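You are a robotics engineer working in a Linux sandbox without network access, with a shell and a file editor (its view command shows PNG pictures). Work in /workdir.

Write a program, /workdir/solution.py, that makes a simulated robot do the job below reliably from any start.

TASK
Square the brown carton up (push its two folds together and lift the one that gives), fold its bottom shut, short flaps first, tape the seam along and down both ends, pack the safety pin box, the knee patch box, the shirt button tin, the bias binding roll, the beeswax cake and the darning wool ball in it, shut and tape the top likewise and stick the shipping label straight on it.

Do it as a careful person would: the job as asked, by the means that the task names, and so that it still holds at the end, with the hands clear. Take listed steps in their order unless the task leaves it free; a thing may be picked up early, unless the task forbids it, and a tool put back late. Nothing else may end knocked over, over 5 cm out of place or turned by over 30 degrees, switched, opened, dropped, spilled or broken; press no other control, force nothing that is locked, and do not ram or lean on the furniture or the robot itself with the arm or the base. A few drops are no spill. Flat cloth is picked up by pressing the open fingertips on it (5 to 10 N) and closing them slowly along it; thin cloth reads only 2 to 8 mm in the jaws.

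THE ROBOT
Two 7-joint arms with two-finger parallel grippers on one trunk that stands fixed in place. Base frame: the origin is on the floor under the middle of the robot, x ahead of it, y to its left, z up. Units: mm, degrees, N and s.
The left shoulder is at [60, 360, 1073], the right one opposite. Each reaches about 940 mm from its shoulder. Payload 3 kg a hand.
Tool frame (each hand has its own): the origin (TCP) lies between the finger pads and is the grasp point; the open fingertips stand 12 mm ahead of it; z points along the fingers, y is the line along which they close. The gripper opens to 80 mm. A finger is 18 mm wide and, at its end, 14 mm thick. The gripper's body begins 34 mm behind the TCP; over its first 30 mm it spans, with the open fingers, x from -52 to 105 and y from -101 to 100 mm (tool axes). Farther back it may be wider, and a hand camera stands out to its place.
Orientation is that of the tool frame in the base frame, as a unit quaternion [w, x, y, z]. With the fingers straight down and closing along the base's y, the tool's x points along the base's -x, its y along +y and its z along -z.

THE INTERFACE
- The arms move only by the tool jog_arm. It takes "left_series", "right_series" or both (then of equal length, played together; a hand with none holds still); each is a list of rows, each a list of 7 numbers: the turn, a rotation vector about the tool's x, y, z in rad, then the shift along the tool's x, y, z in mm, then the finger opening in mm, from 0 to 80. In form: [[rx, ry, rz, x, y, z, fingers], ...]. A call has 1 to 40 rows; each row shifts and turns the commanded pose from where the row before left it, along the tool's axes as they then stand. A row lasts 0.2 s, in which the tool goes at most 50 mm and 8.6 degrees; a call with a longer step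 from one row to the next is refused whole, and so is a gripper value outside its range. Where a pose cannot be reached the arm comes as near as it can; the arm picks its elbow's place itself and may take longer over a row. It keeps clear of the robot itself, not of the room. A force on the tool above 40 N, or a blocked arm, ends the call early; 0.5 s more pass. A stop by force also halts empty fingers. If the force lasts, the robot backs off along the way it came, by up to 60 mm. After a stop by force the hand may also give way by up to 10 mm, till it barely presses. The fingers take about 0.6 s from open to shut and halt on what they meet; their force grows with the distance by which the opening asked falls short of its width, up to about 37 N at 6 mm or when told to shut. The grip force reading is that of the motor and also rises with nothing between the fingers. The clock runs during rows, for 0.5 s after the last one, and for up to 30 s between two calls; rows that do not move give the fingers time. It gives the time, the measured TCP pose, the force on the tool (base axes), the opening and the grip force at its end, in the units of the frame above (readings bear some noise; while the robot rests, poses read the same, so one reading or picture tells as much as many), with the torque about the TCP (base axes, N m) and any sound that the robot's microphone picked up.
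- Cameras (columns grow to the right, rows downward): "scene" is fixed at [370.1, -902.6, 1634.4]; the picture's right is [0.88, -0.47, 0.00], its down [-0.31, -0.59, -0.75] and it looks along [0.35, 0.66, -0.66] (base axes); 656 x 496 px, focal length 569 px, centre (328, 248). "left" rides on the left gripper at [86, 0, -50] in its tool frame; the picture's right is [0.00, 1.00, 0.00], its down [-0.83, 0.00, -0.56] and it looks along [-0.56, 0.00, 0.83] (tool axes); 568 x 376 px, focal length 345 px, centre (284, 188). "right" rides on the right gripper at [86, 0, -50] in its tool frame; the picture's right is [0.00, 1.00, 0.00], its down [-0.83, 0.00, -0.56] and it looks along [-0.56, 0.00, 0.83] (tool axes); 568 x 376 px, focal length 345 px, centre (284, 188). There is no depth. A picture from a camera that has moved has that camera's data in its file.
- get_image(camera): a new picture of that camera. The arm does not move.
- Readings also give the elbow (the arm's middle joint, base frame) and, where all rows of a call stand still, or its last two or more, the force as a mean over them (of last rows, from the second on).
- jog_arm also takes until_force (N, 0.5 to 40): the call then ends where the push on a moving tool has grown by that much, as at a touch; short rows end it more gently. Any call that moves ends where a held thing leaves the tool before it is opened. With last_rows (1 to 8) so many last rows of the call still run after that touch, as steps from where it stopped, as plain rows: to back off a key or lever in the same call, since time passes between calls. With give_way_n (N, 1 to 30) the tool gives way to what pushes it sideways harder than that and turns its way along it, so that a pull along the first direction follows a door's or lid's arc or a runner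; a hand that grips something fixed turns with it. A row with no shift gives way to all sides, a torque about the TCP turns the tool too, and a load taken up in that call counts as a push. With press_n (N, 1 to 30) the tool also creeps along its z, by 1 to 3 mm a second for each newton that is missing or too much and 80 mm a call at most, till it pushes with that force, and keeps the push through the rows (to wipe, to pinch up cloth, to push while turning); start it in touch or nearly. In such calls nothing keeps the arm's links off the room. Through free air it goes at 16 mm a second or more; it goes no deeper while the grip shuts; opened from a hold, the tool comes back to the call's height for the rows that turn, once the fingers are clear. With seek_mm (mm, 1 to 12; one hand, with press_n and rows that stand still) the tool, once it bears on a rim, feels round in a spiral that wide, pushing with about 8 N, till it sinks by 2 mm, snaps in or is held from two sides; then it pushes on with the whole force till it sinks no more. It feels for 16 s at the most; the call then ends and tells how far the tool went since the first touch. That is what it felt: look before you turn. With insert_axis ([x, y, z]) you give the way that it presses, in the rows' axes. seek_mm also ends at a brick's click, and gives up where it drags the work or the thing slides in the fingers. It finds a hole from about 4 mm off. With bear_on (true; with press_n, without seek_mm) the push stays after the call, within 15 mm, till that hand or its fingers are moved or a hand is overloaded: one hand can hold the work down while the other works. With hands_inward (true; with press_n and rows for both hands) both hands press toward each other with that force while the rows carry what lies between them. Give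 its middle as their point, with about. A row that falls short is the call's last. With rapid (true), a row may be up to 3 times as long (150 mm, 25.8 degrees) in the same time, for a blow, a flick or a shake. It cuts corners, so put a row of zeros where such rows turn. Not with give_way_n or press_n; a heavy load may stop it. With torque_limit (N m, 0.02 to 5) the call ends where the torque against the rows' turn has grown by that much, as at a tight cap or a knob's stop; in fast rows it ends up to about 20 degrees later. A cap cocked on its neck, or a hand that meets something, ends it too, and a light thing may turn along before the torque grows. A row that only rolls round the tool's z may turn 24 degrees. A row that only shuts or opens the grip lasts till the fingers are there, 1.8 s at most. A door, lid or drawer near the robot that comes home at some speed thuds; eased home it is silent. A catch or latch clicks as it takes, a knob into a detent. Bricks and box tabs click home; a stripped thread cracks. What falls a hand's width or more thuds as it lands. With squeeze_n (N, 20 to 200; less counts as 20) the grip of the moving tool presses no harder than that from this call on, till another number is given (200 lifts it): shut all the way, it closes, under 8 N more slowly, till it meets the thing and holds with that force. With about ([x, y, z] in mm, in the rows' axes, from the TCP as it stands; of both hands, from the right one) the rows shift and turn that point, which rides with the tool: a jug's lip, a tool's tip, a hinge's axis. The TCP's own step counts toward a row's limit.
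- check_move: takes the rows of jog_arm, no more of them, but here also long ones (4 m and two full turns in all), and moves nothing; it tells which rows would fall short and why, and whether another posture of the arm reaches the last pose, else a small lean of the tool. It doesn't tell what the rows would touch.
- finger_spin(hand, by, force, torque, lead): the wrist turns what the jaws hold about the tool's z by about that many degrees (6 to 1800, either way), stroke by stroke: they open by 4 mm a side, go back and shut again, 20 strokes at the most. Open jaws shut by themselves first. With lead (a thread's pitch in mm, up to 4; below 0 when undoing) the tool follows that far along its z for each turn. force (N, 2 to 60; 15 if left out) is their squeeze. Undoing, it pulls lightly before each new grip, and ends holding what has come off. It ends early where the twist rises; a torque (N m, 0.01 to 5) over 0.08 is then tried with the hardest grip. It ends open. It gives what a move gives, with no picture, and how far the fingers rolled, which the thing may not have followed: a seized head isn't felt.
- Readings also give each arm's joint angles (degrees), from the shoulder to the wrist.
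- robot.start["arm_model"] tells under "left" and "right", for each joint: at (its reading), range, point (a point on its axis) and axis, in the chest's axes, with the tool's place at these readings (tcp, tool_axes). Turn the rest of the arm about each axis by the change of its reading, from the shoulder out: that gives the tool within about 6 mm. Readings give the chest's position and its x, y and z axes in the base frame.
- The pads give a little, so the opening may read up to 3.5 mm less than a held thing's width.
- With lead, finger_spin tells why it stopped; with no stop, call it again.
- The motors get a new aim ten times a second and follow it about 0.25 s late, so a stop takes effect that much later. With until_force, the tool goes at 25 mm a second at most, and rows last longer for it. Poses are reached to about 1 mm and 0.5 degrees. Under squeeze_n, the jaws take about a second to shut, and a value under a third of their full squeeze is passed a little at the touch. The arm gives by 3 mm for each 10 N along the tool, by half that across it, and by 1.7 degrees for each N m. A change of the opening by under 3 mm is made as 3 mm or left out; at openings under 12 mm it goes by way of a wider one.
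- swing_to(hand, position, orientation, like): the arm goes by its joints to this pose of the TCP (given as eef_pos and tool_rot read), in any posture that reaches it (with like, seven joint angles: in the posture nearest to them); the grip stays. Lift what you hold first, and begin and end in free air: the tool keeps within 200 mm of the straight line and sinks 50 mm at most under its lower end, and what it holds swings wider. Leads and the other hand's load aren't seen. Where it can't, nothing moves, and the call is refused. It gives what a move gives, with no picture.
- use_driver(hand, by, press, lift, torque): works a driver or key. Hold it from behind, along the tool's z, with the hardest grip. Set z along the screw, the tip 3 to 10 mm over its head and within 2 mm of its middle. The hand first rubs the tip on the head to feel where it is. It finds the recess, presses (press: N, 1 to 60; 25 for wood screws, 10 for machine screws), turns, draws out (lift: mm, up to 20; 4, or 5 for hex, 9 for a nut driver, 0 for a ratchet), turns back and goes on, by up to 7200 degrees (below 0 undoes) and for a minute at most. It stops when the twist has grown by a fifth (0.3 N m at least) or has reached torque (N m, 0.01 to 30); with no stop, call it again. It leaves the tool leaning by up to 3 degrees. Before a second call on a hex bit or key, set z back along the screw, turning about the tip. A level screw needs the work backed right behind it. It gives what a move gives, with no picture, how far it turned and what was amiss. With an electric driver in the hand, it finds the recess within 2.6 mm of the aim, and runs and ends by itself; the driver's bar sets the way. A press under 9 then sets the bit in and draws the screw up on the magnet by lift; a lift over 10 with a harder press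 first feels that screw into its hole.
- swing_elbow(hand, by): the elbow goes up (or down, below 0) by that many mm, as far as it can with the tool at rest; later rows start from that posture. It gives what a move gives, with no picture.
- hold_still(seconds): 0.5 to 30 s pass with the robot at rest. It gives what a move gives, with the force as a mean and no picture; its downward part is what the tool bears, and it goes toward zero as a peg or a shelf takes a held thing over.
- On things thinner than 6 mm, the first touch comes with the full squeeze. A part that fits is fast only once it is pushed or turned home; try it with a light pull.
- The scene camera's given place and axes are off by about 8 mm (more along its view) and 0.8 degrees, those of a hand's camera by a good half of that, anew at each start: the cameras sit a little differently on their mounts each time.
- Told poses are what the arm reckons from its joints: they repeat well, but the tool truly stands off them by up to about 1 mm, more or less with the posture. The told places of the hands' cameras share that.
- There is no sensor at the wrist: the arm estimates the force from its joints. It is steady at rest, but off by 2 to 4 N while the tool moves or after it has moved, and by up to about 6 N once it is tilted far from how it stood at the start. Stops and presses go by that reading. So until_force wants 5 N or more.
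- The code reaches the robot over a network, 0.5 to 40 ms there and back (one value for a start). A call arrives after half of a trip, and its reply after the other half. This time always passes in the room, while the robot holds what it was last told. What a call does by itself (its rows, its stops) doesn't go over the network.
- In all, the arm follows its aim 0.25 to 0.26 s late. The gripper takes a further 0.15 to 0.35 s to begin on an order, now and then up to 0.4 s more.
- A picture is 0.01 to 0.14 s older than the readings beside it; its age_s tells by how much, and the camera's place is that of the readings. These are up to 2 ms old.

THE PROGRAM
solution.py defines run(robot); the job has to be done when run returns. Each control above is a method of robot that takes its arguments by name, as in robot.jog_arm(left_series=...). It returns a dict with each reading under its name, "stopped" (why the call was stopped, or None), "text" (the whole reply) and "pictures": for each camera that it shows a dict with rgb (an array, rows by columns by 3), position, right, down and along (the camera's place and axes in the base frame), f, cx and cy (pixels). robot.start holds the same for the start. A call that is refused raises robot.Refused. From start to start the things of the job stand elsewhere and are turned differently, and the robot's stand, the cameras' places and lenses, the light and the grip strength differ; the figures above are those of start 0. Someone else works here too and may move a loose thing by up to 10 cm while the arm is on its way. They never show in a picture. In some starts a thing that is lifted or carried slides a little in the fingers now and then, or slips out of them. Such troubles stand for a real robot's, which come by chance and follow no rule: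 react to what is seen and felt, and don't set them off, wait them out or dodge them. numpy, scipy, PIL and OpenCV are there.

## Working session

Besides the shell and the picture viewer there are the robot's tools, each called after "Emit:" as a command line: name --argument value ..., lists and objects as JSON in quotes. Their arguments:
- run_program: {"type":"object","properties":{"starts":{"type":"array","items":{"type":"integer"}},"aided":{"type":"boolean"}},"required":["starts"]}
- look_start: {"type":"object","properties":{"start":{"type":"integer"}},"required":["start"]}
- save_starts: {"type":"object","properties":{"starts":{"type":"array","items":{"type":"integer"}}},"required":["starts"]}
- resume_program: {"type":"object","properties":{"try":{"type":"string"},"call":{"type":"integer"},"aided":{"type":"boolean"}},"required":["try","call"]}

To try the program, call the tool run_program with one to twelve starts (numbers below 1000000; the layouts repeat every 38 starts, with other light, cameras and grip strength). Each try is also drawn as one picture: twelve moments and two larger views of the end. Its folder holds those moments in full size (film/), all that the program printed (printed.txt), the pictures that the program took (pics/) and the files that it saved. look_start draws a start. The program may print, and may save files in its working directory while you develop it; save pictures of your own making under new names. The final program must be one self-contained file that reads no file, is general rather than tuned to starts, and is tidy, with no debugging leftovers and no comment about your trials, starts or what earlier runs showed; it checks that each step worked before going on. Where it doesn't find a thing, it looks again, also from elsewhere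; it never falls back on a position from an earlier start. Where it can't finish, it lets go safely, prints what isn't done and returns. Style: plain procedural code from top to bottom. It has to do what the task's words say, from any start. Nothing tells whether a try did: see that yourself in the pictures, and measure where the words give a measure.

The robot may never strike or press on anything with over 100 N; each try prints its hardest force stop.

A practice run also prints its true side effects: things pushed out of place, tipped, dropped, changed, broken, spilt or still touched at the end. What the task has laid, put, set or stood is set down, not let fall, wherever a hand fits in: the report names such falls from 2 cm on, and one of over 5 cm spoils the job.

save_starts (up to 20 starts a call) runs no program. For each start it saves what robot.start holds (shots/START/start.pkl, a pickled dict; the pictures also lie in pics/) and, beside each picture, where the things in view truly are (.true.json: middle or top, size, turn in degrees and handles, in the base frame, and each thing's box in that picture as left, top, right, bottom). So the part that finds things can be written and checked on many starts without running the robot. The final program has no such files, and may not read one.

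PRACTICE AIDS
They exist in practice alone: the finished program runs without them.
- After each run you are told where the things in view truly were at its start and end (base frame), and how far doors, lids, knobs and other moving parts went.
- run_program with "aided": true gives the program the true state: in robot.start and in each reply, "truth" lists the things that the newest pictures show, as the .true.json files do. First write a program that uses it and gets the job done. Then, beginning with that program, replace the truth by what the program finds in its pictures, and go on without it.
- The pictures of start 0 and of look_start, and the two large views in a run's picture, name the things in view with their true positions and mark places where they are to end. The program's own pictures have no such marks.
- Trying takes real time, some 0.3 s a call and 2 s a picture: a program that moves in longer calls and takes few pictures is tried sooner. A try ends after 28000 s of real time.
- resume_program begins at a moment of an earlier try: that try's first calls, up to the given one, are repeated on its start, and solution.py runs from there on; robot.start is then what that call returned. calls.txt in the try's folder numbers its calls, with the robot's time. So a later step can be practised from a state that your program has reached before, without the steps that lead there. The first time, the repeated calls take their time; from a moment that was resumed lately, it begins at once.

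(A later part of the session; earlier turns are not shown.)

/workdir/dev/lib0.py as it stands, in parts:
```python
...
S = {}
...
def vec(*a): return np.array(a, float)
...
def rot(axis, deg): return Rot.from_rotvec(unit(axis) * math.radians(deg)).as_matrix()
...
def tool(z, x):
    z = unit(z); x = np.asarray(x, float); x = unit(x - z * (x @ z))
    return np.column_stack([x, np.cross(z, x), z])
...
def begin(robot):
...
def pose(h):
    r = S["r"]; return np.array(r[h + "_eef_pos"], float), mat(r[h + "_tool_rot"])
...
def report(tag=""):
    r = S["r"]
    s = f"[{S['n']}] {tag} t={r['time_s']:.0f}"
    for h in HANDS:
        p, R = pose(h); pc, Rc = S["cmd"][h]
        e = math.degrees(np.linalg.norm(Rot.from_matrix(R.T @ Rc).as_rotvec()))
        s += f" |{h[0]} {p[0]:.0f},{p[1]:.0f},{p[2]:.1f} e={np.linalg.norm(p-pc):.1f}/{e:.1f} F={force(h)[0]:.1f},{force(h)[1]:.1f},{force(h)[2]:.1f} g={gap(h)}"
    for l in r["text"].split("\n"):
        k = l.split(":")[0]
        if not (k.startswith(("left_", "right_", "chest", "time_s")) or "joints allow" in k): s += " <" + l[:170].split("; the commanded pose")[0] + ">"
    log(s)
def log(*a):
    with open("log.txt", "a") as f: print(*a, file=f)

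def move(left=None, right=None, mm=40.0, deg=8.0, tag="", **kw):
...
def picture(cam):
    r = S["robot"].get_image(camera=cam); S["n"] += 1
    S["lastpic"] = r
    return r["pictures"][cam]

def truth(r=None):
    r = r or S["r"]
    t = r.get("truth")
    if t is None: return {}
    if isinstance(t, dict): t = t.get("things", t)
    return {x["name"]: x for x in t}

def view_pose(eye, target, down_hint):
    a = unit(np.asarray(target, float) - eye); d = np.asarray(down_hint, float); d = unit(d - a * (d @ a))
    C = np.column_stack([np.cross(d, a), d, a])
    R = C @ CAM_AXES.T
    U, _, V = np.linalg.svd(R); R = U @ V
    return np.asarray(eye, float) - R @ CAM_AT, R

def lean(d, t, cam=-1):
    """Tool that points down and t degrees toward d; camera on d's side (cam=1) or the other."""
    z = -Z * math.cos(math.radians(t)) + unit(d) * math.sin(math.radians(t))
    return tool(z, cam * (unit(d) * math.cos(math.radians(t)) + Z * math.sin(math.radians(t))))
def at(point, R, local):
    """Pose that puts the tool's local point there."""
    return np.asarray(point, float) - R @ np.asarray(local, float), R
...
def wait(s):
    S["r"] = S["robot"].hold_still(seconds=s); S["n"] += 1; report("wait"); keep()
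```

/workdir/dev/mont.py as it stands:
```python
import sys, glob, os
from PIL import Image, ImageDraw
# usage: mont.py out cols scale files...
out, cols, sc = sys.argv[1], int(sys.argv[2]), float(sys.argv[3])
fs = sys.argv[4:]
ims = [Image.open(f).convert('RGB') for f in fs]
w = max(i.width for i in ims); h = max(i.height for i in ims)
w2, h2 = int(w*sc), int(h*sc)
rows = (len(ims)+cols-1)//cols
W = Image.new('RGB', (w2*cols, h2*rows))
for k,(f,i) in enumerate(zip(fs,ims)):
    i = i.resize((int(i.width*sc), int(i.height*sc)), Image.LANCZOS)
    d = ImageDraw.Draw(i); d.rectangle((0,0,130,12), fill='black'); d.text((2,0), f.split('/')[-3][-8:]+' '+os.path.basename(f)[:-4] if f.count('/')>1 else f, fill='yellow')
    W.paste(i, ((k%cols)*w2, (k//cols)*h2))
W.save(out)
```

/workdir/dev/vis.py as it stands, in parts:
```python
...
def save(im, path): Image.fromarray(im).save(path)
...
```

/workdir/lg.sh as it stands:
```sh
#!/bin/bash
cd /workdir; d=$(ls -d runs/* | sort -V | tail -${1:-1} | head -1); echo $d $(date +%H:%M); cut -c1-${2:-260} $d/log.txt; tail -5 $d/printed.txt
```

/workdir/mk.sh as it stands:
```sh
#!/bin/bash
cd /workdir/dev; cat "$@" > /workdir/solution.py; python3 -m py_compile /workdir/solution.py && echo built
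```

```bash
cd /workdir; ./lg.sh | sed 's/[A-Z]*F[k]*=-*0 //g'
```

```text
runs/016_start8 21:39
[44]  t=79 |l 561,70,1110.3 e=0.8/0.5 F=0.0,1.1,-0.4 g=3.2 |r 636,-170,1128.5 e=1.5/0.3 F=0.0,0.2,-0.6 g=79.8
   carton released: [561.0, 22.0, 1002.0] yaw -90.0 tilt 90 BBFk=-4 BWk=104 FTF=1 LTF=-1 LW=76 RBF=25 RTF=1 RW=76 
[45]  t=81 |l 561,71,1110.3 e=1.0/0.4 F=0.3,1.5,-0.2 g=3.2 |r 638,-82,1108.6 e=1.0/0.4 F=2.0,-1.4,-0.5 g=79.8
   carton : [561.0, 22.0, 1002.0] yaw -90.0 tilt 90 BBFk=-1 BWk=96 FTF=1 LTF=-1 LW=84 RBF=30 RTF=1 RW=84 
[46]  t=83 |l 560,71,1110.2 e=0.8/0.6 F=0.9,1.4,-0.7 g=3.2 |r 639,-74,1098.0 e=4.6/1.1 F=2.2,-2.1,9.2 g=79.5
   carton 1080: [561.0, 22.0, 1002.0] yaw -90.0 tilt 90 BBFk=-2 BTFk=1 BWk=96 FTF=1 LW=84 RBF=40 RTF=1 RW=84 
[47]  t=84 |l 560,70,1110.5 e=0.7/0.5 F=1.3,1.4,-0.7 g=3.2 |r 640,-76,1090.7 e=13.2/3.4 F=0.5,-6.7,21.2 g=79.5
   carton 1065: [561.0, 22.0, 1002.0] yaw -90.0 tilt 90 BBFk=-2 BTFk=1 BWk=96 FBF=-1 FTF=1 LW=84 RBF=43 RTF=1 RW=84 
[48]  t=85 |l 560,70,1110.1 e=0.6/0.5 F=-0.9,1.1,-1.7 g=3.2 |r 638,-69,1071.8 e=2.7/0.8 F=2.5,1.7,8.4 g=79.8
   carton 1055: [560.0, 22.0, 1002.0] yaw -90.0 tilt 90 BBFk=-1 BTFk=1 BWk=92 FTF=1 LTF=-1 LW=88 RBF=67 RTF=1 RW=88 
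[49]  t=86 |l 560,71,1110.0 e=0.9/0.5 F=-0.9,1.2,-1.9 g=3.2 |r 638,-70,1062.4 e=2.2/0.6 F=2.1,0.9,6.8 g=79.8
   carton 1046: [560.0, 22.0, 1002.0] yaw -90.0 tilt 90 BBFk=-1 BTFk=1 BWk=92 FTF=1 LW=88 RBF=83 RTF=1 RW=88 
[50]  t=88 |l 560,70,1110.3 e=0.7/0.4 F=-1.0,1.2,-0.8 g=3.2 |r 638,-70,1089.2 e=0.4/0.2 F=0.8,0.7,-1.6 g=79.8
   carton 1075: [561.0, 22.0, 1002.0] yaw -90.0 tilt 90 BBFk=-1 BTFk=1 BWk=92 FTF=1 LW=88 RBF=45 RTF=1 RW=88 
[51]  t=89 |l 560,70,1110.0 e=0.4/0.2 F=-0.6,-0.1,-1.3 g=3.2 |r 638,-70,1056.6 e=2.3/0.6 F=1.1,0.3,6.9 g=79.8
   carton 1040: [561.0, 22.0, 1001.0] yaw -90.0 tilt 90 BBFk=-1 BWk=92 FTF=1 LW=88 RBF=96 RTF=1 RW=88 
[52]  t=91 |l 560,71,1110.3 e=0.8/0.4 F=-0.4,0.7,-0.7 g=3.2 |r 638,-70,1088.4 e=1.1/0.4 F=1.4,-0.4,-2.2 g=79.8
   carton 1075: [561.0, 22.0, 1002.0] yaw -90.0 tilt 90 BBFk=-1 BWk=92 FTF=1 LW=88 RBF=47 RTF=1 RW=88 
[53]  t=94 |l 560,70,1110.0 e=0.5/0.2 F=-1.1,0.0,-1.4 g=3.2 |r 638,-70,1051.2 e=2.0/0.7 F=1.2,1.5,7.1 g=79.8
   carton 1035: [561.0, 22.0, 1001.0] yaw -90.0 tilt 90 BBFk=-1 BWk=93 FTF=1 LW=87 RBF=106 RTF=1 RW=87 
[54]  t=96 |l 561,71,1110.2 e=0.9/0.4 F=-1.0,0.9,-1.0 g=3.2 |r 638,-70,1088.5 e=1.0/0.4 F=1.4,0.2,-1.4 g=79.8
   carton 1075: [561.0, 22.0, 1002.0] yaw -89.0 tilt 90 BBFk=-1 BWk=93 FTF=1 LW=87 RBF=53 RTF=1 RW=87 
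[55]  t=98 |l 560,70,1110.0 e=0.4/0.4 F=-0.7,0.5,-2.0 g=3.2 |r 638,-69,1046.3 e=2.2/0.8 F=2.1,0.7,6.1 g=79.8
   carton 1030: [561.0, 22.0, 1001.0] yaw -90.0 tilt 90 BWk=92 FTF=1 LW=88 RBF=115 RTF=1 RW=88 
[57]  t=100 |l 560,71,1110.3 e=0.8/0.4 F=0.2,1.3,-0.9 g=3.2 |r 638,-70,1088.3 e=1.0/0.4 F=3.0,-0.4,-2.8 g=79.8
   carton 1075: [561.0, 22.0, 1002.0] yaw -90.0 tilt 90 BWk=93 LW=87 RBF=58 RTF=1 RW=87 
```

```bash
cd /workdir; cat > dev/e13.py <<'EOF'
def gun(tag="", r=None):
    T = truth(r)
    log("   gun", tag, [(n, {k: v for k, v in t.items() if k not in ("name", "box")}) for n, t in T.items() if "tape" in n])
def run(robot):
    begin(robot)
    c = vec(729, -338, 0); gx = rot(Z, 7) @ X; gy = np.cross(Z, gx)
    R = tool(-Z, -gx)
    p, Rv = view_pose(c + gx * 60 - gy * 20 + Z * 1060 - X * 60, c + gx * 90 - gy * 20 + Z * 910, -X)
    move(right=[(p, Rv)]); picture("right")
    P = c - gx * 60 - gy * 18
    move(right=[(P + Z * 1000, R, 60)]); picture("right")
    move(right=[(P + Z * 905, R, 60)], mm=15)
    move(right=[(None, None, 0)]); picture("right"); gun("grip", S["lastpic"])
    move(right=[(P + Z * 1050, R)], mm=15); wait(1); picture("right"); gun("lift", S["lastpic"])
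    def G(beta): return tool(Y, vec(-math.cos(math.radians(beta)), 0, math.sin(math.radians(beta))))
    roller = vec(-200.5, -31.5, -4)
    move(right=[at(vec(760, -200, 1050), G(20), roller), at(vec(760, -30, 960), G(45), roller)], mm=25, deg=6)
    p, Rv = view_pose(vec(690, 130, 1000), vec(740, -30, 920), -Z)
    move(left=[(p, Rv)])
    picture("scene"); gun("level", S["lastpic"]); picture("left"); picture("right")
EOF
./mk.sh lib0.py e13.py
```

```text
built
```

Emit:
run_program --starts '[8]' --aided true

```text
start 8: the program ran to its end; ended at 27 s after 15 calls; force stops 1, the hardest at 46 N; side effects: kit gun is still touched; kit pins is still touched; picture: runs/017_start8/film.png
truly, at the start (base frame, mm): brown carton middle [655.0, 56.0, 882.0], turned -54.0 degrees; safety pin box middle [681.0, 374.0, 896.0], turned -27.0 degrees; brown carton inside top [623.0, 33.0, 958.0], turned -54.0 degrees; knee patch box middle [760.0, 327.0, 898.0], turned -35.0 degrees; shirt button tin middle [839.0, 280.0, 897.0], turned -27.0 degrees; bias binding roll middle [728.0, 453.0, 899.0], turned -35.0 degrees; beeswax cake middle [807.0, 406.0, 896.0], turned -27.0 degrees; darning wool ball middle [886.0, 359.0, 901.0], turned -35.0 degrees; shipping label middle [669.0, -505.0, 955.0], turned -89.0 degrees; brown carton back bottom flap middle [675.0, -115.0, 891.0], turned to 0.0 degrees (shut 90.0, open 0.0); brown carton front bottom flap middle [587.0, 7.0, 882.0], turned to 0.0 degrees (shut 90.0, open 0.0); brown carton left bottom flap middle [570.0, 37.0, 888.0], turned to 0.0 degrees (shut 90.0, open 0.0); brown carton back wall middle [743.0, -65.0, 891.0], turned to 178.0 degrees (shut 90.0, open 0.0); brown carton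 left wall middle [635.0, 84.0, 888.0], turned to 2.0 degrees (shut 90.0, open 0.0); teal tape gun middle [729.0, -338.0, 909.0], turned 7.0 degrees; brown carton back top flap middle [811.0, -16.0, 891.0], turned to 0.0 degrees (shut 90.0, open 0.0)
truly, at the end (base frame, mm): brown carton inside top [623.0, 33.0, 958.0], turned -54.0 degrees; knee patch box middle [760.0, 327.0, 898.0], turned -35.0 degrees; shirt button tin middle [839.0, 280.0, 897.0], turned -27.0 degrees; bias binding roll middle [728.0, 453.0, 899.0], turned -35.0 degrees; beeswax cake middle [807.0, 406.0, 896.0], turned -27.0 degrees; darning wool ball middle [886.0, 359.0, 901.0], turned -35.0 degrees; shipping label middle [669.0, -505.0, 955.0], turned -89.0 degrees; brown carton left top flap middle [699.0, 131.0, 888.0], turned to 0.0 degrees (shut 90.0, open 0.0); brown carton front top flap middle [723.0, 105.0, 882.0], turned to 0.0 degrees (shut 90.0, open 0.0); brown carton left wall middle [635.0, 84.0, 888.0], turned to 2.0 degrees (shut 90.0, open 0.0); teal tape gun middle [695.0, -15.0, 1093.0], turned 0.0 degrees; brown carton left bottom flap middle [570.0, 37.0, 888.0], turned to 0.0 degrees (shut 90.0, open 0.0); brown carton front bottom flap middle [587.0, 7.0, 882.0], turned to 0.0 degrees (shut 90.0, open 0.0); brown carton back top flap middle [811.0, -16.0, 891.0], turned to 0.0 degrees (shut 90.0, open 0.0); brown carton back wall middle [743.0, -65.0, 891.0], turned to 178.0 degrees (shut 90.0, open 0.0); brown carton back bottom flap middle [675.0, -115.0, 891.0], turned to 0.0 degrees (shut 90.0, open 0.0)
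truly, parts that move: brown carton back bottom flap turns from 90 (shut) to 0 (open) degrees: 0 at the start, 0 to 0 on the way, 0 at the end; brown carton front bottom flap turns from 90 (shut) to 0 (open) degrees: 0 at the start, 0 to 0 on the way, 0 at the end; brown carton left bottom flap turns from 90 (shut) to 0 (open) degrees: 0 at the start, 0 to 0 on the way, 0 at the end; brown carton back wall turns from 90 (shut) to 0 (open) degrees: 178 at the start, 178 to 178 on the way, 178 at the end; brown carton left wall turns from 90 (shut) to 0 (open) degrees: 2 at the start, 2 to 2 on the way, 2 at the end; brown carton back top flap turns from 90 (shut) to 0 (open) degrees: 0 at the start, 0 to 0 on the way, 0 at the end; brown carton right bottom flap turns from 90 (shut) to 0 (open) degrees: -0 at the start, -0 to -0 on the way, -0 at the end; brown carton right wall turns from 90 (shut) to 0 (open) degrees: 2 at the start, 2 to 2 on the way, 2 at the end
```

```bash
cd /workdir; ./lg.sh 1 400; d=$(ls -d runs/* | sort -V | tail -1); ls $d/pics/*.png
```

```text
runs/017_start8 21:53
[1]  t=6 |l 513,343,1172.9 e=1.0/0.0 F=-0.4,0.1,0.2 g=80.0 |r 740,-348,960.5 e=0.6/0.4 F=0.4,1.8,-2.9 g=80.0
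[3]  t=11 |l 513,344,1172.7 e=0.2/0.0 F=-1.1,0.8,0.0 g=80.0 |r 671,-363,1000.4 e=0.9/0.3 F=0.0,0.7,-1.1 g=60.0
[5]  t=13 |l 513,344,1172.7 e=0.2/0.0 F=0.1,1.7,0.1 g=80.0 |r 671,-363,921.4 e=16.4/0.1 F=-0.8,1.0,-2.2 g=60.0 <stops so far: 1, the hardest at 46 N> <stopped in row 7 (right hand): the force on the tool passed its limit at 46 N (the readings are from after the stop)>
[6]  t=14 |l 513,344,1172.8 e=0.3/0.0 F=-0.1,1.9,0.1 g=80.0 |r 671,-364,921.1 e=0.6/0.2 F=-2.8,-0.1,0.4 g=22.0 <stops so far: 1, the hardest at 46 N>
   gun grip [('teal tape gun', {'centre': [729.0, -339.0, 909.0], 'size': [307.0, 125.0, 58.0], 'yaw': 7.0, 'tilt': 0, 'foot_top_z': [880.0, 938.0], 'handles': [[638.0, -367.0, 909.0]]})]
[8]  t=16 |l 513,344,1172.7 e=0.5/0.0 F=-0.3,1.6,-0.3 g=80.0 |r 672,-363,1049.8 e=0.3/0.7 F=-1.1,-0.4,-6.6 g=22.0 <stops so far: 1, the hardest at 46 N>
[9] wait t=18 |l 513,344,1172.7 e=0.4/0.0 F=-0.4,1.7,-0.2 g=80.0 |r 671,-364,1049.8 e=0.6/0.3 F=-1.5,0.2,-5.8 g=22.0 <stops so far: 1, the hardest at 46 N>
   gun lift [('teal tape gun', {'centre': [729.0, -339.0, 1038.0], 'size': [307.0, 125.0, 58.0], 'yaw': 7.0, 'tilt': 0, 'foot_top_z': [1008.0, 1068.0], 'handles': [[639.0, -367.0, 1037.0]]})]
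[11]  t=23 |l 513,344,1172.8 e=0.5/0.0 F=0.0,1.1,-0.5 g=80.0 |r 641,-27,1124.2 e=0.8/0.2 F=2.3,2.4,-3.3 g=22.0 <stops so far: 1, the hardest at 46 N>
[12]  t=27 |l 693,98,949.7 e=42.0/13.6 F=1.0,3.7,-0.6 g=80.0 |r 640,-27,1124.5 e=1.4/0.1 F=2.4,1.2,-5.2 g=22.0 <the left wrist leant on something, up to 26 N> <stops so far: 2, the hardest at 46 N> <stopped in row 17 (left hand): the arm was blocked (hand on something outside)>
   gun level [('teal tape gun', {'centre': [695.0, -15.0, 1093.0], 'size': [307.0, 125.0, 58.0], 'yaw': 0.0, 'tilt': 90, 'foot_top_z': [941.0, 1246.0], 'handles': [[617.0, -15.0, 1147.0]]})]
runs/017_start8/pics/000_left.png
runs/017_start8/pics/000_right.png
runs/017_start8/pics/000_scene.png
runs/017_start8/pics/003_right.png
runs/017_start8/pics/005_right.png
runs/017_start8/pics/009_right.png
runs/017_start8/pics/013_right.png
runs/017_start8/pics/017_scene.png
runs/017_start8/pics/018_left.png
runs/017_start8/pics/019_right.png
```

```bash
cd /workdir; d=runs/017_start8/pics; python3 dev/mont.py /tmp/m.png 2 1.2 $d/003_right.png $d/005_right.png $d/009_right.png $d/017_scene.png $d/018_left.png $d/019_right.png
```

```text
(no output)
```

View /tmp/m.png

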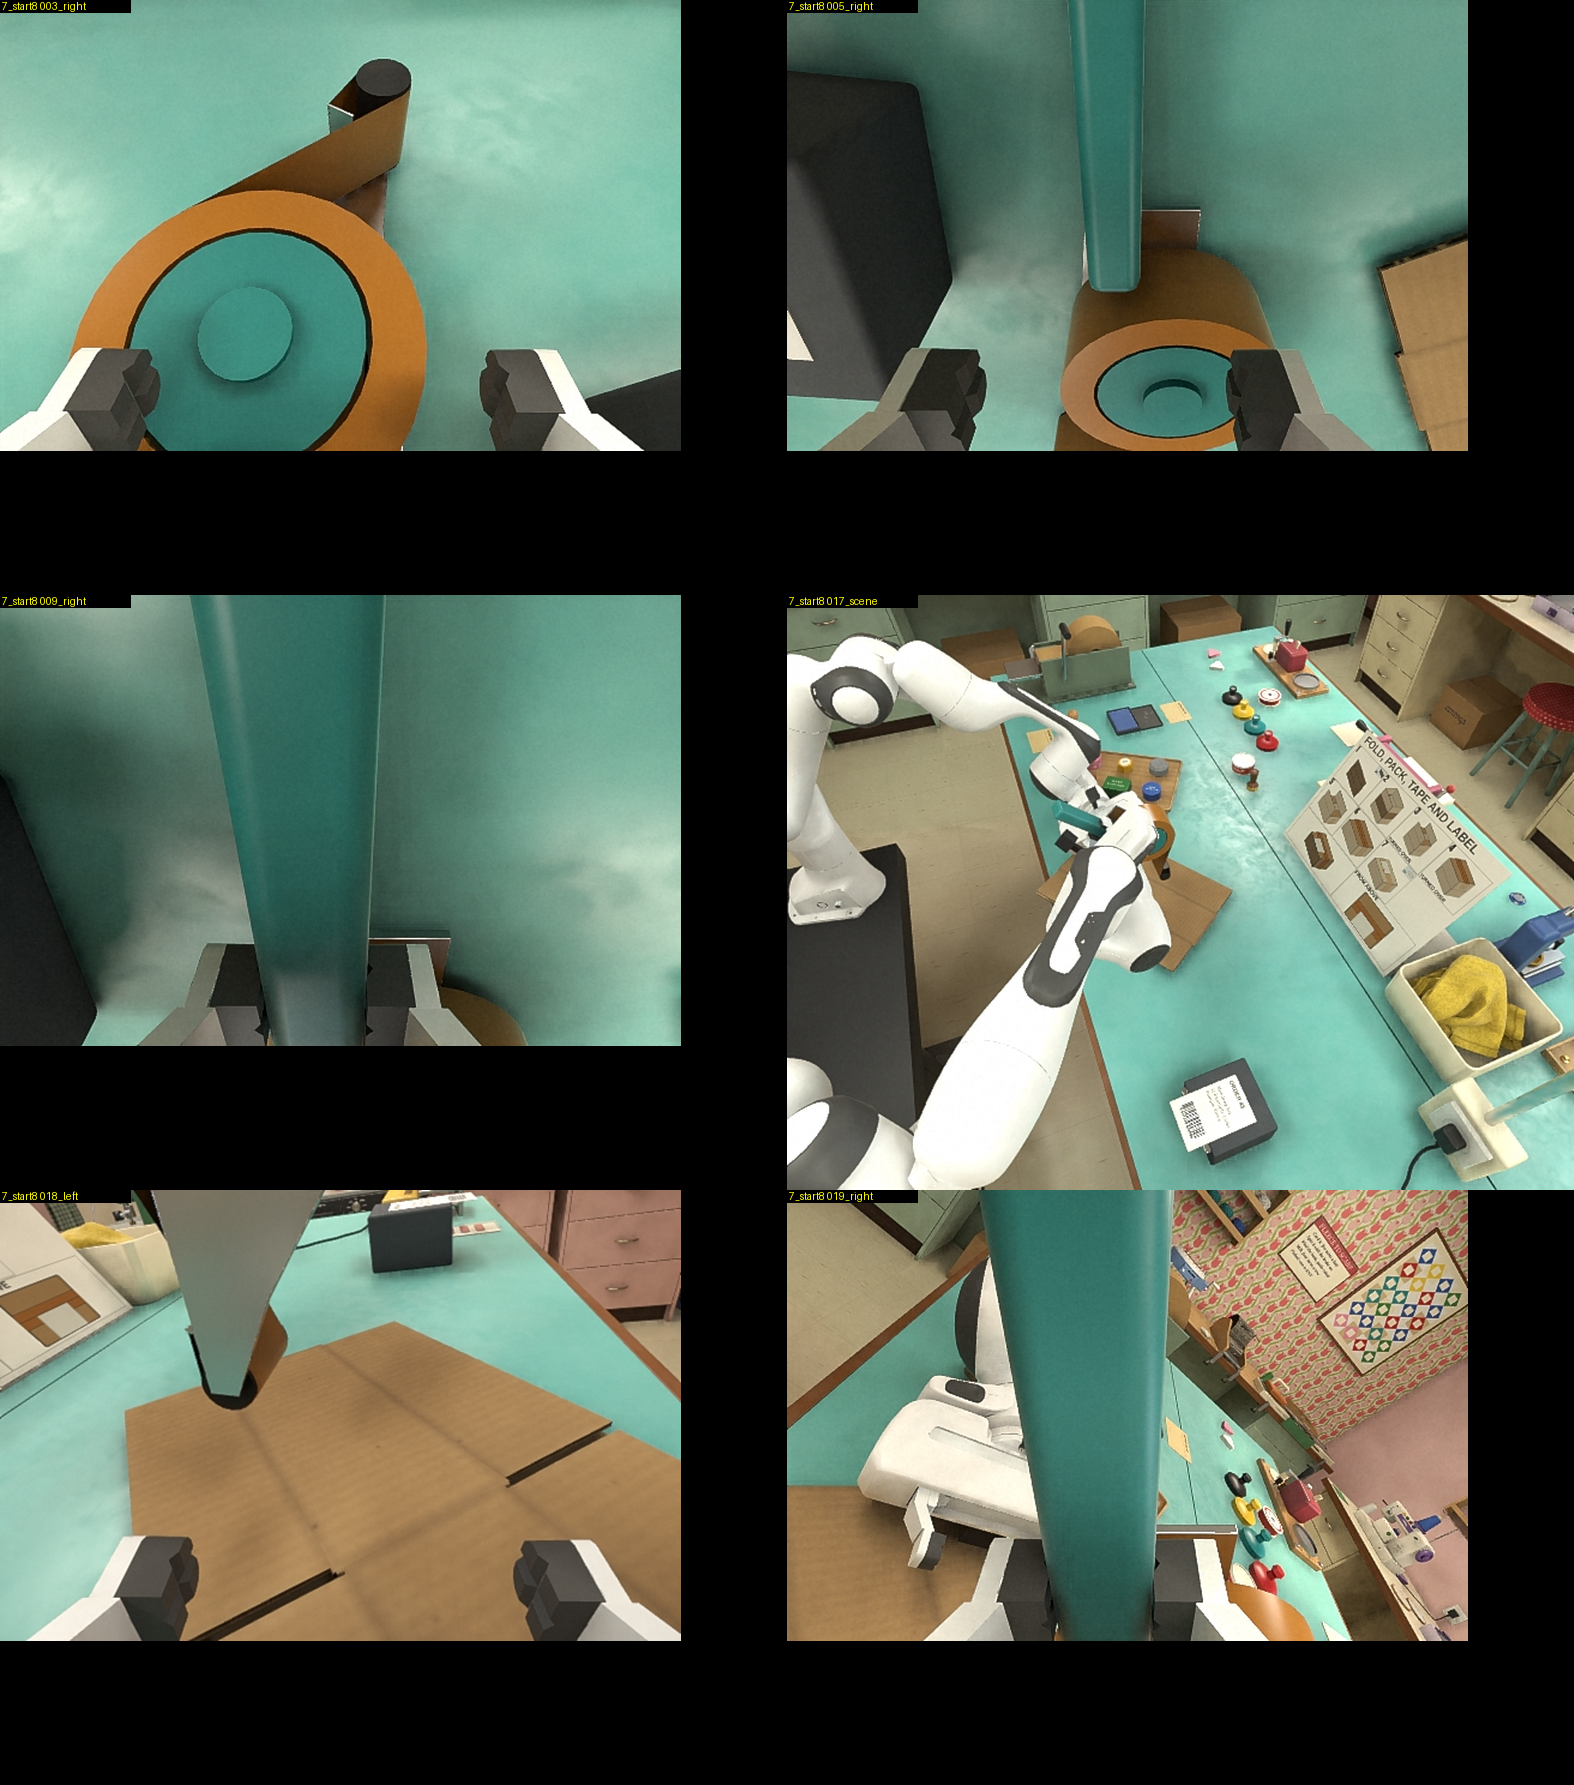

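```bash
cd /workdir; cat > dev/e14.py <<'EOF'
RESUME = ("017_start8", 11)
def gun(tag="", r=None):
    T = truth(r)
    log("   gun", tag, [(n, {k: v for k, v in t.items() if k not in ("name", "box", "size", "foot_top_z")}) for n, t in T.items() if "tape" in n], T.get("brown carton", {}).get("centre"))
def G(beta): return tool(Y, vec(-math.cos(math.radians(beta)), 0, math.sin(math.radians(beta))))
roller = vec(-200.5, -31.5, 12)
def run(robot):
    begin(robot)
    R = lean(-Y, 30, 1)
    move(left=[(vec(700, 200, 1100), R, 0), (vec(700, 95, 930), R, 0)])
    move(left=[(vec(700, 95, 890), R, 0)], until_force=10)
    move(left=[(pose("left")[0] - Z * 4,)])
    picture("left")
    move(right=[at(vec(760, -30, 920), G(45), roller)])
    move(right=[at(vec(760, -30, 890), G(45), roller)], until_force=5)
    p = pose("right")[0] + pose("right")[1] @ roller; log("touch", p); z = p[2]
    move(right=[at(vec(760, -30, z - 3), G(45), roller)]); picture("left"); gun("", S["lastpic"])
    for x in (740, 720, 690):
        move(right=[at(vec(x, -30, z - 3), G(45), roller)], mm=5)
    picture("left"); gun("", S["lastpic"])
    move(right=[at(vec(670, -30, z + 20), G(45), roller)], mm=5)
    move(right=[at(vec(660, -30, z + 50), G(45), roller)], mm=5)
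    picture("left"); gun("", S["lastpic"]); picture("scene")
EOF
./mk.sh lib0.py e14.py
```

```text
built
```

Emit:
resume_program --try "017_start8" --call 11 --aided true

```text
start 8: the program ran to its end; ended at 41 s after 16 calls; force stops 1, the hardest at 46 N; side effects: kit box left top is still touched; kit gun is still touched; picture: runs/018_start8/film.png
truly, at the start (base frame, mm): brown carton middle [655.0, 56.0, 882.0], turned -54.0 degrees; safety pin box middle [681.0, 374.0, 896.0], turned -27.0 degrees; brown carton inside top [623.0, 33.0, 958.0], turned -54.0 degrees; knee patch box middle [760.0, 327.0, 898.0], turned -35.0 degrees; shirt button tin middle [839.0, 280.0, 897.0], turned -27.0 degrees; bias binding roll middle [728.0, 453.0, 899.0], turned -35.0 degrees; beeswax cake middle [807.0, 406.0, 896.0], turned -27.0 degrees; darning wool ball middle [886.0, 359.0, 901.0], turned -35.0 degrees; shipping label middle [669.0, -505.0, 955.0], turned -89.0 degrees; brown carton back bottom flap middle [675.0, -115.0, 891.0], turned to 0.0 degrees (shut 90.0, open 0.0); brown carton front bottom flap middle [587.0, 7.0, 882.0], turned to 0.0 degrees (shut 90.0, open 0.0); brown carton left bottom flap middle [570.0, 37.0, 888.0], turned to 0.0 degrees (shut 90.0, open 0.0); brown carton back wall middle [743.0, -65.0, 891.0], turned to 178.0 degrees (shut 90.0, open 0.0); brown carton left wall middle [635.0, 84.0, 888.0], turned to 2.0 degrees (shut 90.0, open 0.0); teal tape gun middle [729.0, -338.0, 909.0], turned 7.0 degrees; brown carton back top flap middle [811.0, -16.0, 891.0], turned to 0.0 degrees (shut 90.0, open 0.0)
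truly, at the end (base frame, mm): brown carton middle [656.0, 56.0, 882.0], turned -54.0 degrees; knee patch box middle [760.0, 327.0, 898.0], turned -35.0 degrees; shirt button tin middle [839.0, 280.0, 897.0], turned -27.0 degrees; beeswax cake middle [807.0, 406.0, 896.0], turned -27.0 degrees; darning wool ball middle [886.0, 359.0, 901.0], turned -35.0 degrees; shipping label middle [669.0, -505.0, 955.0], turned -89.0 degrees; brown carton front top flap middle [724.0, 105.0, 882.0], turned to -0.0 degrees (shut 90.0, open 0.0); brown carton left top flap middle [700.0, 131.0, 888.0], turned to 0.4 degrees (shut 90.0, open 0.0); brown carton left wall middle [636.0, 84.0, 888.0], turned to 2.0 degrees (shut 90.0, open 0.0); teal tape gun middle [597.0, -30.0, 1090.0], turned 0.0 degrees; brown carton left bottom flap middle [571.0, 38.0, 888.0], turned to 0.0 degrees (shut 90.0, open 0.0); brown carton front bottom flap middle [588.0, 7.0, 882.0], turned to 0.0 degrees (shut 90.0, open 0.0); brown carton back top flap middle [812.0, -17.0, 891.0], turned to 0.0 degrees (shut 90.0, open 0.0); brown carton back wall middle [744.0, -66.0, 891.0], turned to 178.0 degrees (shut 90.0, open 0.0); brown carton back bottom flap middle [676.0, -115.0, 891.0], turned to 0.0 degrees (shut 90.0, open 0.0); order tray middle [784.0, 367.0, 887.0], turned -31.0 degrees
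truly, parts that move: brown carton back bottom flap turns from 90 (shut) to 0 (open) degrees: 0 at the start, 0 to 0 on the way, 0 at the end; brown carton front bottom flap turns from 90 (shut) to 0 (open) degrees: 0 at the start, 0 to 0 on the way, 0 at the end; brown carton left bottom flap turns from 90 (shut) to 0 (open) degrees: 0 at the start, 0 to 0 on the way, 0 at the end; brown carton back wall turns from 90 (shut) to 0 (open) degrees: 178 at the start, 178 to 178 on the way, 178 at the end; brown carton left wall turns from 90 (shut) to 0 (open) degrees: 2 at the start, 2 to 2 on the way, 2 at the end; brown carton back top flap turns from 90 (shut) to 0 (open) degrees: 0 at the start, 0 to 0 on the way, 0 at the end; brown carton left top flap turns from 90 (shut) to 0 (open) degrees: 0 at the start, 0 to 0.4 on the way, 0.4 at the end; brown carton front top flap turns from 90 (shut) to 0 (open) degrees: 0 at the start, 0 to 0 on the way, -0 at the end
```

```bash
cd /workdir; ./lg.sh 1 330; d=$(ls -d runs/* | sort -V | tail -1); python3 dev/mont.py /tmp/m.png 2 1.0 $(ls $d/pics/*_left.png | tail -4)
```

```text
runs/018_start8 21:55
[12]  t=27 |l 700,94,930.7 e=1.0/0.2 F=1.1,2.8,0.8 g=0.0 |r 641,-27,1124.2 e=1.1/0.2 F=1.7,2.1,-4.7 g=22.0 <stops so far: 1, the hardest at 46 N>
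[13]  t=29 |l 700,95,905.9 e=15.9/0.1 F=0.3,3.0,2.3 g=0.0 |r 641,-27,1124.3 e=1.2/0.2 F=1.7,2.0,-4.9 g=22.0 <stops so far: 1, the hardest at 46 N> <stopped in row 1 (left hand): the force on the tool changed by as much as was asked>
[14]  t=30 |l 700,95,905.7 e=3.8/0.3 F=-1.3,4.0,8.6 g=0.0 |r 641,-27,1124.4 e=1.1/0.2 F=1.8,1.8,-5.0 g=22.0 <stops so far: 1, the hardest at 46 N>
[16]  t=31 |l 700,95,905.7 e=3.8/0.3 F=-1.7,2.7,8.9 g=0.0 |r 641,-43,1085.0 e=1.3/0.1 F=1.9,2.3,-4.4 g=22.0 <stops so far: 1, the hardest at 46 N>
[17]  t=32 |l 700,95,906.0 e=4.1/0.2 F=0.0,2.5,1.9 g=0.0 |r 641,-42,1069.4 e=15.4/0.9 F=2.7,1.7,-1.8 g=22.0 <stops so far: 1, the hardest at 46 N> <stopped in row 1 (right hand): the force on the tool changed by as much as was asked>
touch [762.41341534 -28.62024226 907.0855134 ]
[18]  t=33 |l 700,95,906.1 e=4.2/0.2 F=-0.1,2.8,2.4 g=0.0 |r 641,-42,1070.3 e=2.2/0.5 F=2.6,1.2,3.1 g=22.0 <stops so far: 1, the hardest at 46 N>
   gun  [('teal tape gun', {'centre': [696.0, -30.0, 1040.0], 'yaw': 0.0, 'tilt': 90, 'handles': [[617.0, -30.0, 1093.0]]})] [656.0, 56.0, 882.0]
[20]  t=34 |l 700,95,905.9 e=4.0/0.2 F=0.4,2.5,1.7 g=0.0 |r 621,-42,1069.2 e=1.2/0.9 F=3.4,1.7,2.1 g=22.0 <stops so far: 1, the hardest at 46 N>
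[21]  t=36 |l 700,95,905.9 e=4.0/0.2 F=-0.1,2.6,2.1 g=0.0 |r 601,-43,1069.6 e=1.8/0.6 F=3.4,1.3,0.7 g=22.0 <stops so far: 1, the hardest at 46 N>
[22]  t=38 |l 700,95,905.9 e=4.0/0.2 F=0.3,2.4,1.8 g=0.0 |r 571,-43,1069.8 e=2.2/0.6 F=3.7,1.8,2.2 g=22.0 <stops so far: 1, the hardest at 46 N>
   gun  [('teal tape gun', {'centre': [626.0, -31.0, 1039.0], 'yaw': 0.0, 'tilt': 90, 'handles': [[547.0, -30.0, 1092.0]]})] [656.0, 56.0, 882.0]
[24]  t=40 |l 700,95,905.9 e=4.0/0.2 F=0.1,2.6,2.1 g=0.0 |r 552,-42,1091.4 e=1.9/0.7 F=2.9,2.4,-5.7 g=22.0 <stops so far: 1, the hardest at 46 N>
[25]  t=41 |l 700,95,905.9 e=4.0/0.2 F=0.2,2.0,2.4 g=0.0 |r 543,-42,1121.6 e=2.3/0.7 F=2.0,2.8,-4.3 g=22.0 <stops so far: 1, the hardest at 46 N>
   gun  [('teal tape gun', {'centre': [597.0, -30.0, 1090.0], 'yaw': 0.0, 'tilt': 90, 'handles': [[519.0, -30.0, 1145.0]]})] [656.0, 56.0, 882.0]
```

View /tmp/m.png

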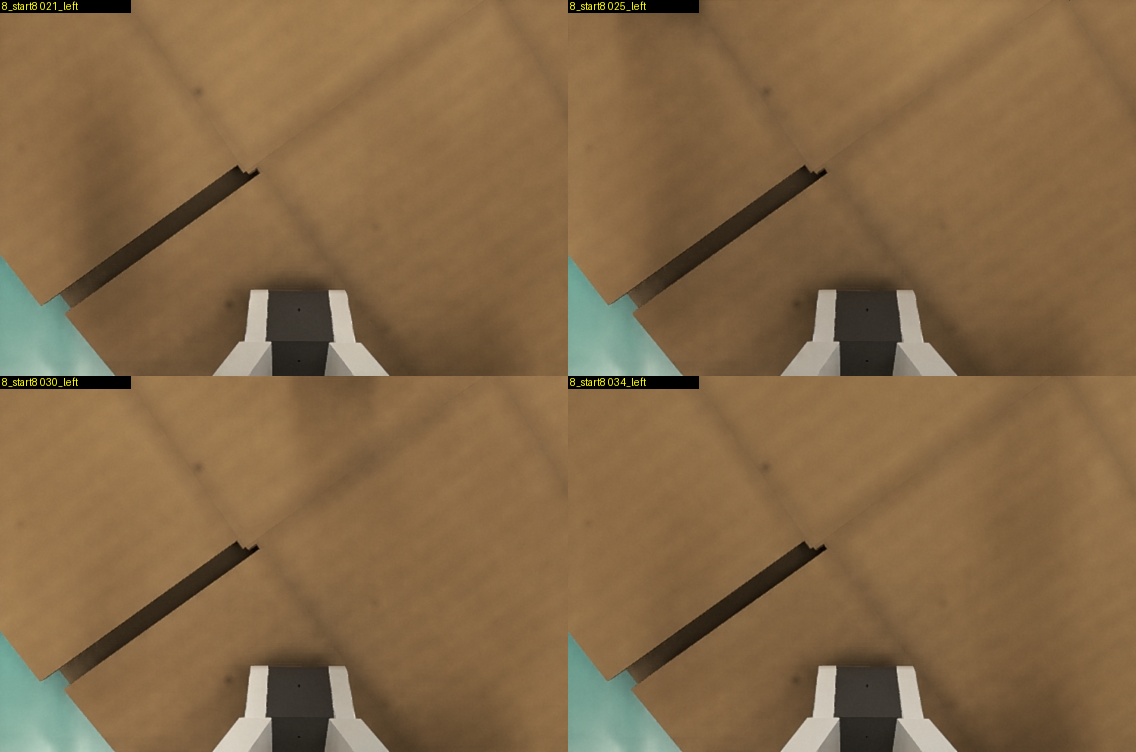

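```bash
cd /workdir; d=$(ls -d runs/* | sort -V | tail -1); python3 -c "
from PIL import Image; import glob
f=sorted(glob.glob('$d/pics/*_scene.png'))[-1]; Image.open(f).crop((200,130,450,350)).resize((1000,880),Image.LANCZOS).save('/tmp/m.png')"
```

```text
(no output)
```

View /tmp/m.png

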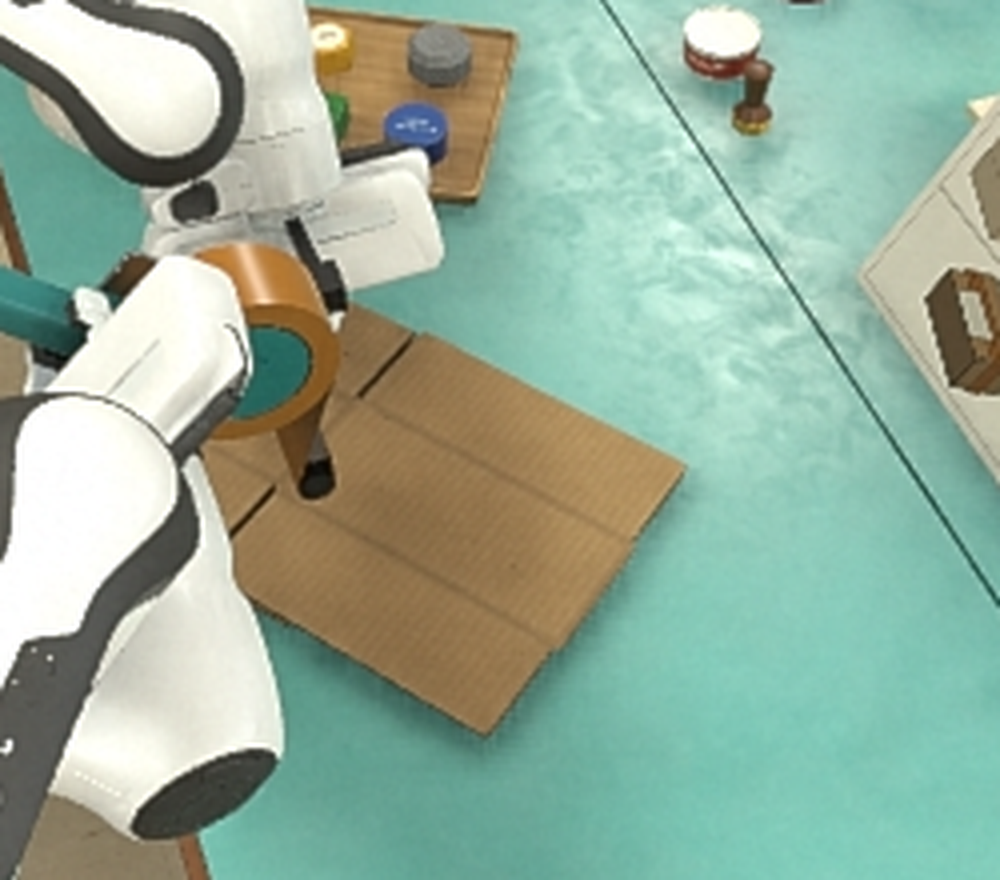

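```bash
cd /workdir; cat > dev/e15.py <<'EOF'
RESUME = ("018_start8", 16)
def gun(tag="", r=None):
    T = truth(r)
    log("   gun", tag, [(n, {k: v for k, v in t.items() if k not in ("name", "box", "size", "foot_top_z")}) for n, t in T.items() if "tape" in n], T.get("brown carton", {}).get("centre"))
def G(beta): return tool(Y, vec(-math.cos(math.radians(beta)), 0, math.sin(math.radians(beta))))
roller = vec(-200.5, -31.5, 12)
def run(robot):
    begin(robot)
    move(left=[(pose("left")[0] - Z * 5,)])
    move(right=[at(vec(760, -60, 920), G(75), roller)])
    move(right=[at(vec(760, -60, 890), G(75), roller)], until_force=5)
    p = pose("right")[0] + pose("right")[1] @ roller; log("touch", p); z = p[2]
    move(right=[at(vec(760, -60, z - 8), G(75), roller)]); wait(1)
    for x in (740, 720, 690):
        move(right=[at(vec(x, -60, z - 8), G(75), roller)], mm=5)
    move(right=[at(vec(660, -60, z + 40), G(75), roller)], mm=5)
    picture("scene"); gun("", S["lastpic"])
    move(right=[at(vec(760, -80, z + 40), G(25), roller), at(vec(760, -80, z + 10), G(25), roller)], mm=15)
    move(right=[at(vec(760, -80, z - 6), G(25), roller)], mm=3); wait(1)
    for x in (740, 720, 690):
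        move(right=[at(vec(x, -80, z - 6), G(25), roller)], mm=5)
    move(right=[at(vec(660, -80, z + 40), G(25), roller)], mm=5)
    picture("scene"); gun("", S["lastpic"])
EOF
./mk.sh lib0.py e15.py
cat > crop.sh <<'EOF'
#!/bin/bash
# crop.sh cam n x0 y0 x1 y1 scale : last n pictures of the last run, cropped
cd /workdir; d=$(ls -d runs/* | sort -V | tail -${R:-1} | head -1)
python3 - "$d" "$@" <<'PY'
import sys, glob
from PIL import Image, ImageDraw
d, cam, n = sys.argv[1], sys.argv[2], int(sys.argv[3]); box = tuple(map(int, sys.argv[4:8])); sc = float(sys.argv[8]); cols = int(sys.argv[9]) if len(sys.argv) > 9 else 2
fs = sorted(glob.glob(f'{d}/pics/*_{cam}.png'))[-n:]
w, h = int((box[2]-box[0])*sc), int((box[3]-box[1])*sc); cols = min(cols, len(fs))
W = Image.new('RGB', (w*cols, h*((len(fs)+cols-1)//cols)))
for k, f in enumerate(fs):
    i = Image.open(f).convert('RGB').crop(box).resize((w, h), Image.LANCZOS); ImageDraw.Draw(i).text((2, 2), f.split('/')[-1], fill='yellow'); W.paste(i, (k % cols*w, k//cols*h))
W.save('/tmp/m.png')
PY
EOF
chmod +x crop.sh; sed -i 's/if not (k.startswith(("left_", "right_", "chest", "time_s"))/if not (k.startswith(("left_", "right_", "chest", "time_s", "stops so far"))/' dev/lib0.py; ./mk.sh lib0.py e15.py
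```

```text
built
built
```

Emit:
resume_program --try "018_start8" --call 16 --aided true

```text
start 8: the program ran to its end; ended at 57 s after 18 calls; force stops 0; side effects: kit box left top is still touched; kit gun is still touched; picture: runs/019_start8/film.png
truly, at the start (base frame, mm): brown carton middle [655.0, 56.0, 882.0], turned -54.0 degrees; safety pin box middle [681.0, 374.0, 896.0], turned -27.0 degrees; brown carton inside top [623.0, 33.0, 958.0], turned -54.0 degrees; knee patch box middle [760.0, 327.0, 898.0], turned -35.0 degrees; shirt button tin middle [839.0, 280.0, 897.0], turned -27.0 degrees; bias binding roll middle [728.0, 453.0, 899.0], turned -35.0 degrees; beeswax cake middle [807.0, 406.0, 896.0], turned -27.0 degrees; darning wool ball middle [886.0, 359.0, 901.0], turned -35.0 degrees; shipping label middle [669.0, -505.0, 955.0], turned -89.0 degrees; brown carton back bottom flap middle [675.0, -115.0, 891.0], turned to 0.0 degrees (shut 90.0, open 0.0); brown carton front bottom flap middle [587.0, 7.0, 882.0], turned to 0.0 degrees (shut 90.0, open 0.0); brown carton left bottom flap middle [570.0, 37.0, 888.0], turned to 0.0 degrees (shut 90.0, open 0.0); brown carton back wall middle [743.0, -65.0, 891.0], turned to 178.0 degrees (shut 90.0, open 0.0); brown carton left wall middle [635.0, 84.0, 888.0], turned to 2.0 degrees (shut 90.0, open 0.0); teal tape gun middle [729.0, -338.0, 909.0], turned 7.0 degrees; brown carton back top flap middle [811.0, -16.0, 891.0], turned to 0.0 degrees (shut 90.0, open 0.0)
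truly, at the end (base frame, mm): brown carton middle [657.0, 55.0, 882.0], turned -54.0 degrees; safety pin box middle [681.0, 374.0, 896.0], turned -27.0 degrees; knee patch box middle [760.0, 327.0, 898.0], turned -35.0 degrees; shirt button tin middle [839.0, 280.0, 897.0], turned -27.0 degrees; bias binding roll middle [728.0, 453.0, 899.0], turned -35.0 degrees; beeswax cake middle [807.0, 406.0, 896.0], turned -27.0 degrees; darning wool ball middle [886.0, 359.0, 901.0], turned -35.0 degrees; shipping label middle [669.0, -505.0, 955.0], turned -89.0 degrees; brown carton front top flap middle [725.0, 104.0, 882.0], turned to 0.0 degrees (shut 90.0, open 0.0); brown carton left top flap middle [701.0, 130.0, 888.0], turned to 0.4 degrees (shut 90.0, open 0.0); brown carton left wall middle [637.0, 84.0, 888.0], turned to 2.0 degrees (shut 90.0, open 0.0); teal tape gun middle [554.0, -80.0, 1048.0], turned 0.0 degrees; brown carton left bottom flap middle [572.0, 37.0, 888.0], turned to 0.0 degrees (shut 90.0, open 0.0); brown carton front bottom flap middle [589.0, 6.0, 882.0], turned to 0.0 degrees (shut 90.0, open 0.0); brown carton back top flap middle [812.0, -18.0, 891.0], turned to 0.0 degrees (shut 90.0, open 0.0); brown carton back wall middle [744.0, -66.0, 891.0], turned to 178.0 degrees (shut 90.0, open 0.0)
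truly, parts that move: brown carton back bottom flap turns from 90 (shut) to 0 (open) degrees: 0 at the start, 0 to 0 on the way, 0 at the end; brown carton front bottom flap turns from 90 (shut) to 0 (open) degrees: 0 at the start, 0 to 0 on the way, 0 at the end; brown carton left bottom flap turns from 90 (shut) to 0 (open) degrees: 0 at the start, 0 to 0 on the way, 0 at the end; brown carton back wall turns from 90 (shut) to 0 (open) degrees: 178 at the start, 178 to 178 on the way, 178 at the end; brown carton left wall turns from 90 (shut) to 0 (open) degrees: 2 at the start, 2 to 2 on the way, 2 at the end; brown carton back top flap turns from 90 (shut) to 0 (open) degrees: 0 at the start, 0 to 0 on the way, 0 at the end; brown carton right bottom flap turns from 90 (shut) to 0 (open) degrees: -0 at the start, -0 to -0 on the way, -0 at the end; brown carton front top flap turns from 90 (shut) to 0 (open) degrees: 0 at the start, 0 to 0 on the way, 0 at the end
```

```bash
cd /workdir; ./lg.sh 1 250; ./crop.sh scene 2 200 130 450 350 2.4
```

```text
runs/019_start8 22:02
[17]  t=32 |l 700,95,905.7 e=5.0/0.3 F=-2.3,4.6,10.8 g=0.0 |r 640,-43,1084.8 e=1.0/0.2 F=1.8,2.0,-4.8 g=22.0
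[18]  t=33 |l 700,95,905.7 e=5.0/0.3 F=-1.1,3.0,10.2 g=0.0 |r 739,-73,1122.7 e=1.3/0.5 F=2.1,1.3,-5.4 g=22.0
[19]  t=34 |l 700,95,905.9 e=5.2/0.4 F=0.7,2.3,2.1 g=0.0 |r 739,-72,1108.9 e=17.1/0.2 F=2.0,1.9,-3.4 g=22.0 <stopped in row 1 (right hand): the force on the tool changed by as much as was asked>
touch [760.21178244 -59.50665299 907.10940759]
[20]  t=35 |l 701,95,908.3 e=7.6/0.5 F=0.6,0.9,5.2 g=0.0 |r 738,-72,1107.4 e=6.5/0.8 F=0.9,1.0,13.6 g=22.0
[21] wait t=37 |l 701,95,908.2 e=7.5/0.4 F=0.3,1.1,5.2 g=0.0 |r 738,-72,1107.4 e=6.5/0.8 F=0.9,1.1,13.7 g=22.0
[22]  t=38 |l 701,95,907.8 e=7.1/0.5 F=0.1,1.8,4.8 g=0.0 |r 719,-72,1107.2 e=6.3/1.9 F=5.3,1.5,11.2 g=22.0
[23]  t=39 |l 701,95,907.4 e=6.7/0.5 F=0.6,1.5,3.9 g=0.0 |r 699,-71,1107.6 e=6.7/1.8 F=5.1,1.9,12.5 g=22.0
[24]  t=41 |l 700,95,906.2 e=5.5/0.4 F=0.8,1.5,2.8 g=0.0 |r 669,-71,1107.8 e=7.0/1.8 F=4.6,2.2,14.1 g=22.0
[25]  t=44 |l 701,95,905.8 e=5.1/0.3 F=0.4,2.2,1.2 g=0.0 |r 639,-72,1147.7 e=1.3/0.3 F=3.4,2.3,-5.7 g=22.0
   gun  [('teal tape gun', {'centre': [671.0, -60.0, 1093.0], 'yaw': 0.0, 'tilt': 90, 'handles': [[630.0, -59.0, 1179.0]]})] [656.0, 56.0, 882.0]
[27]  t=46 |l 701,95,905.8 e=5.1/0.3 F=0.5,1.9,1.5 g=0.0 |r 592,-93,1029.1 e=1.7/0.6 F=2.9,2.0,-3.7 g=22.0
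[28]  t=48 |l 701,95,906.5 e=5.8/0.4 F=0.6,1.6,2.9 g=0.0 |r 592,-92,1015.2 e=0.9/1.6 F=2.4,2.4,1.3 g=22.0
[29] wait t=50 |l 701,95,906.3 e=5.6/0.3 F=0.6,1.4,3.2 g=0.0 |r 592,-92,1015.1 e=0.9/1.6 F=2.3,2.5,1.8 g=22.0
[30]  t=51 |l 701,95,906.0 e=5.3/0.4 F=0.9,1.6,2.4 g=0.0 |r 572,-93,1015.2 e=1.0/1.7 F=2.4,1.5,0.5 g=22.0
[31]  t=52 |l 701,95,905.9 e=5.2/0.3 F=1.0,1.7,2.0 g=0.0 |r 552,-93,1014.9 e=1.1/1.7 F=2.2,1.6,1.3 g=22.0
[32]  t=54 |l 701,95,905.8 e=5.1/0.3 F=0.6,2.4,1.3 g=0.0 |r 522,-93,1015.1 e=1.3/1.6 F=3.5,1.2,1.2 g=22.0
[33]  t=57 |l 701,95,905.8 e=5.1/0.3 F=0.3,2.3,1.3 g=0.0 |r 493,-92,1059.0 e=1.8/0.2 F=2.7,2.6,-4.7 g=22.0
   gun  [('teal tape gun', {'centre': [554.0, -80.0, 1048.0], 'yaw': 0.0, 'tilt': 90, 'handles': [[462.0, -80.0, 1073.0]]})] [657.0, 55.0, 882.0]
```

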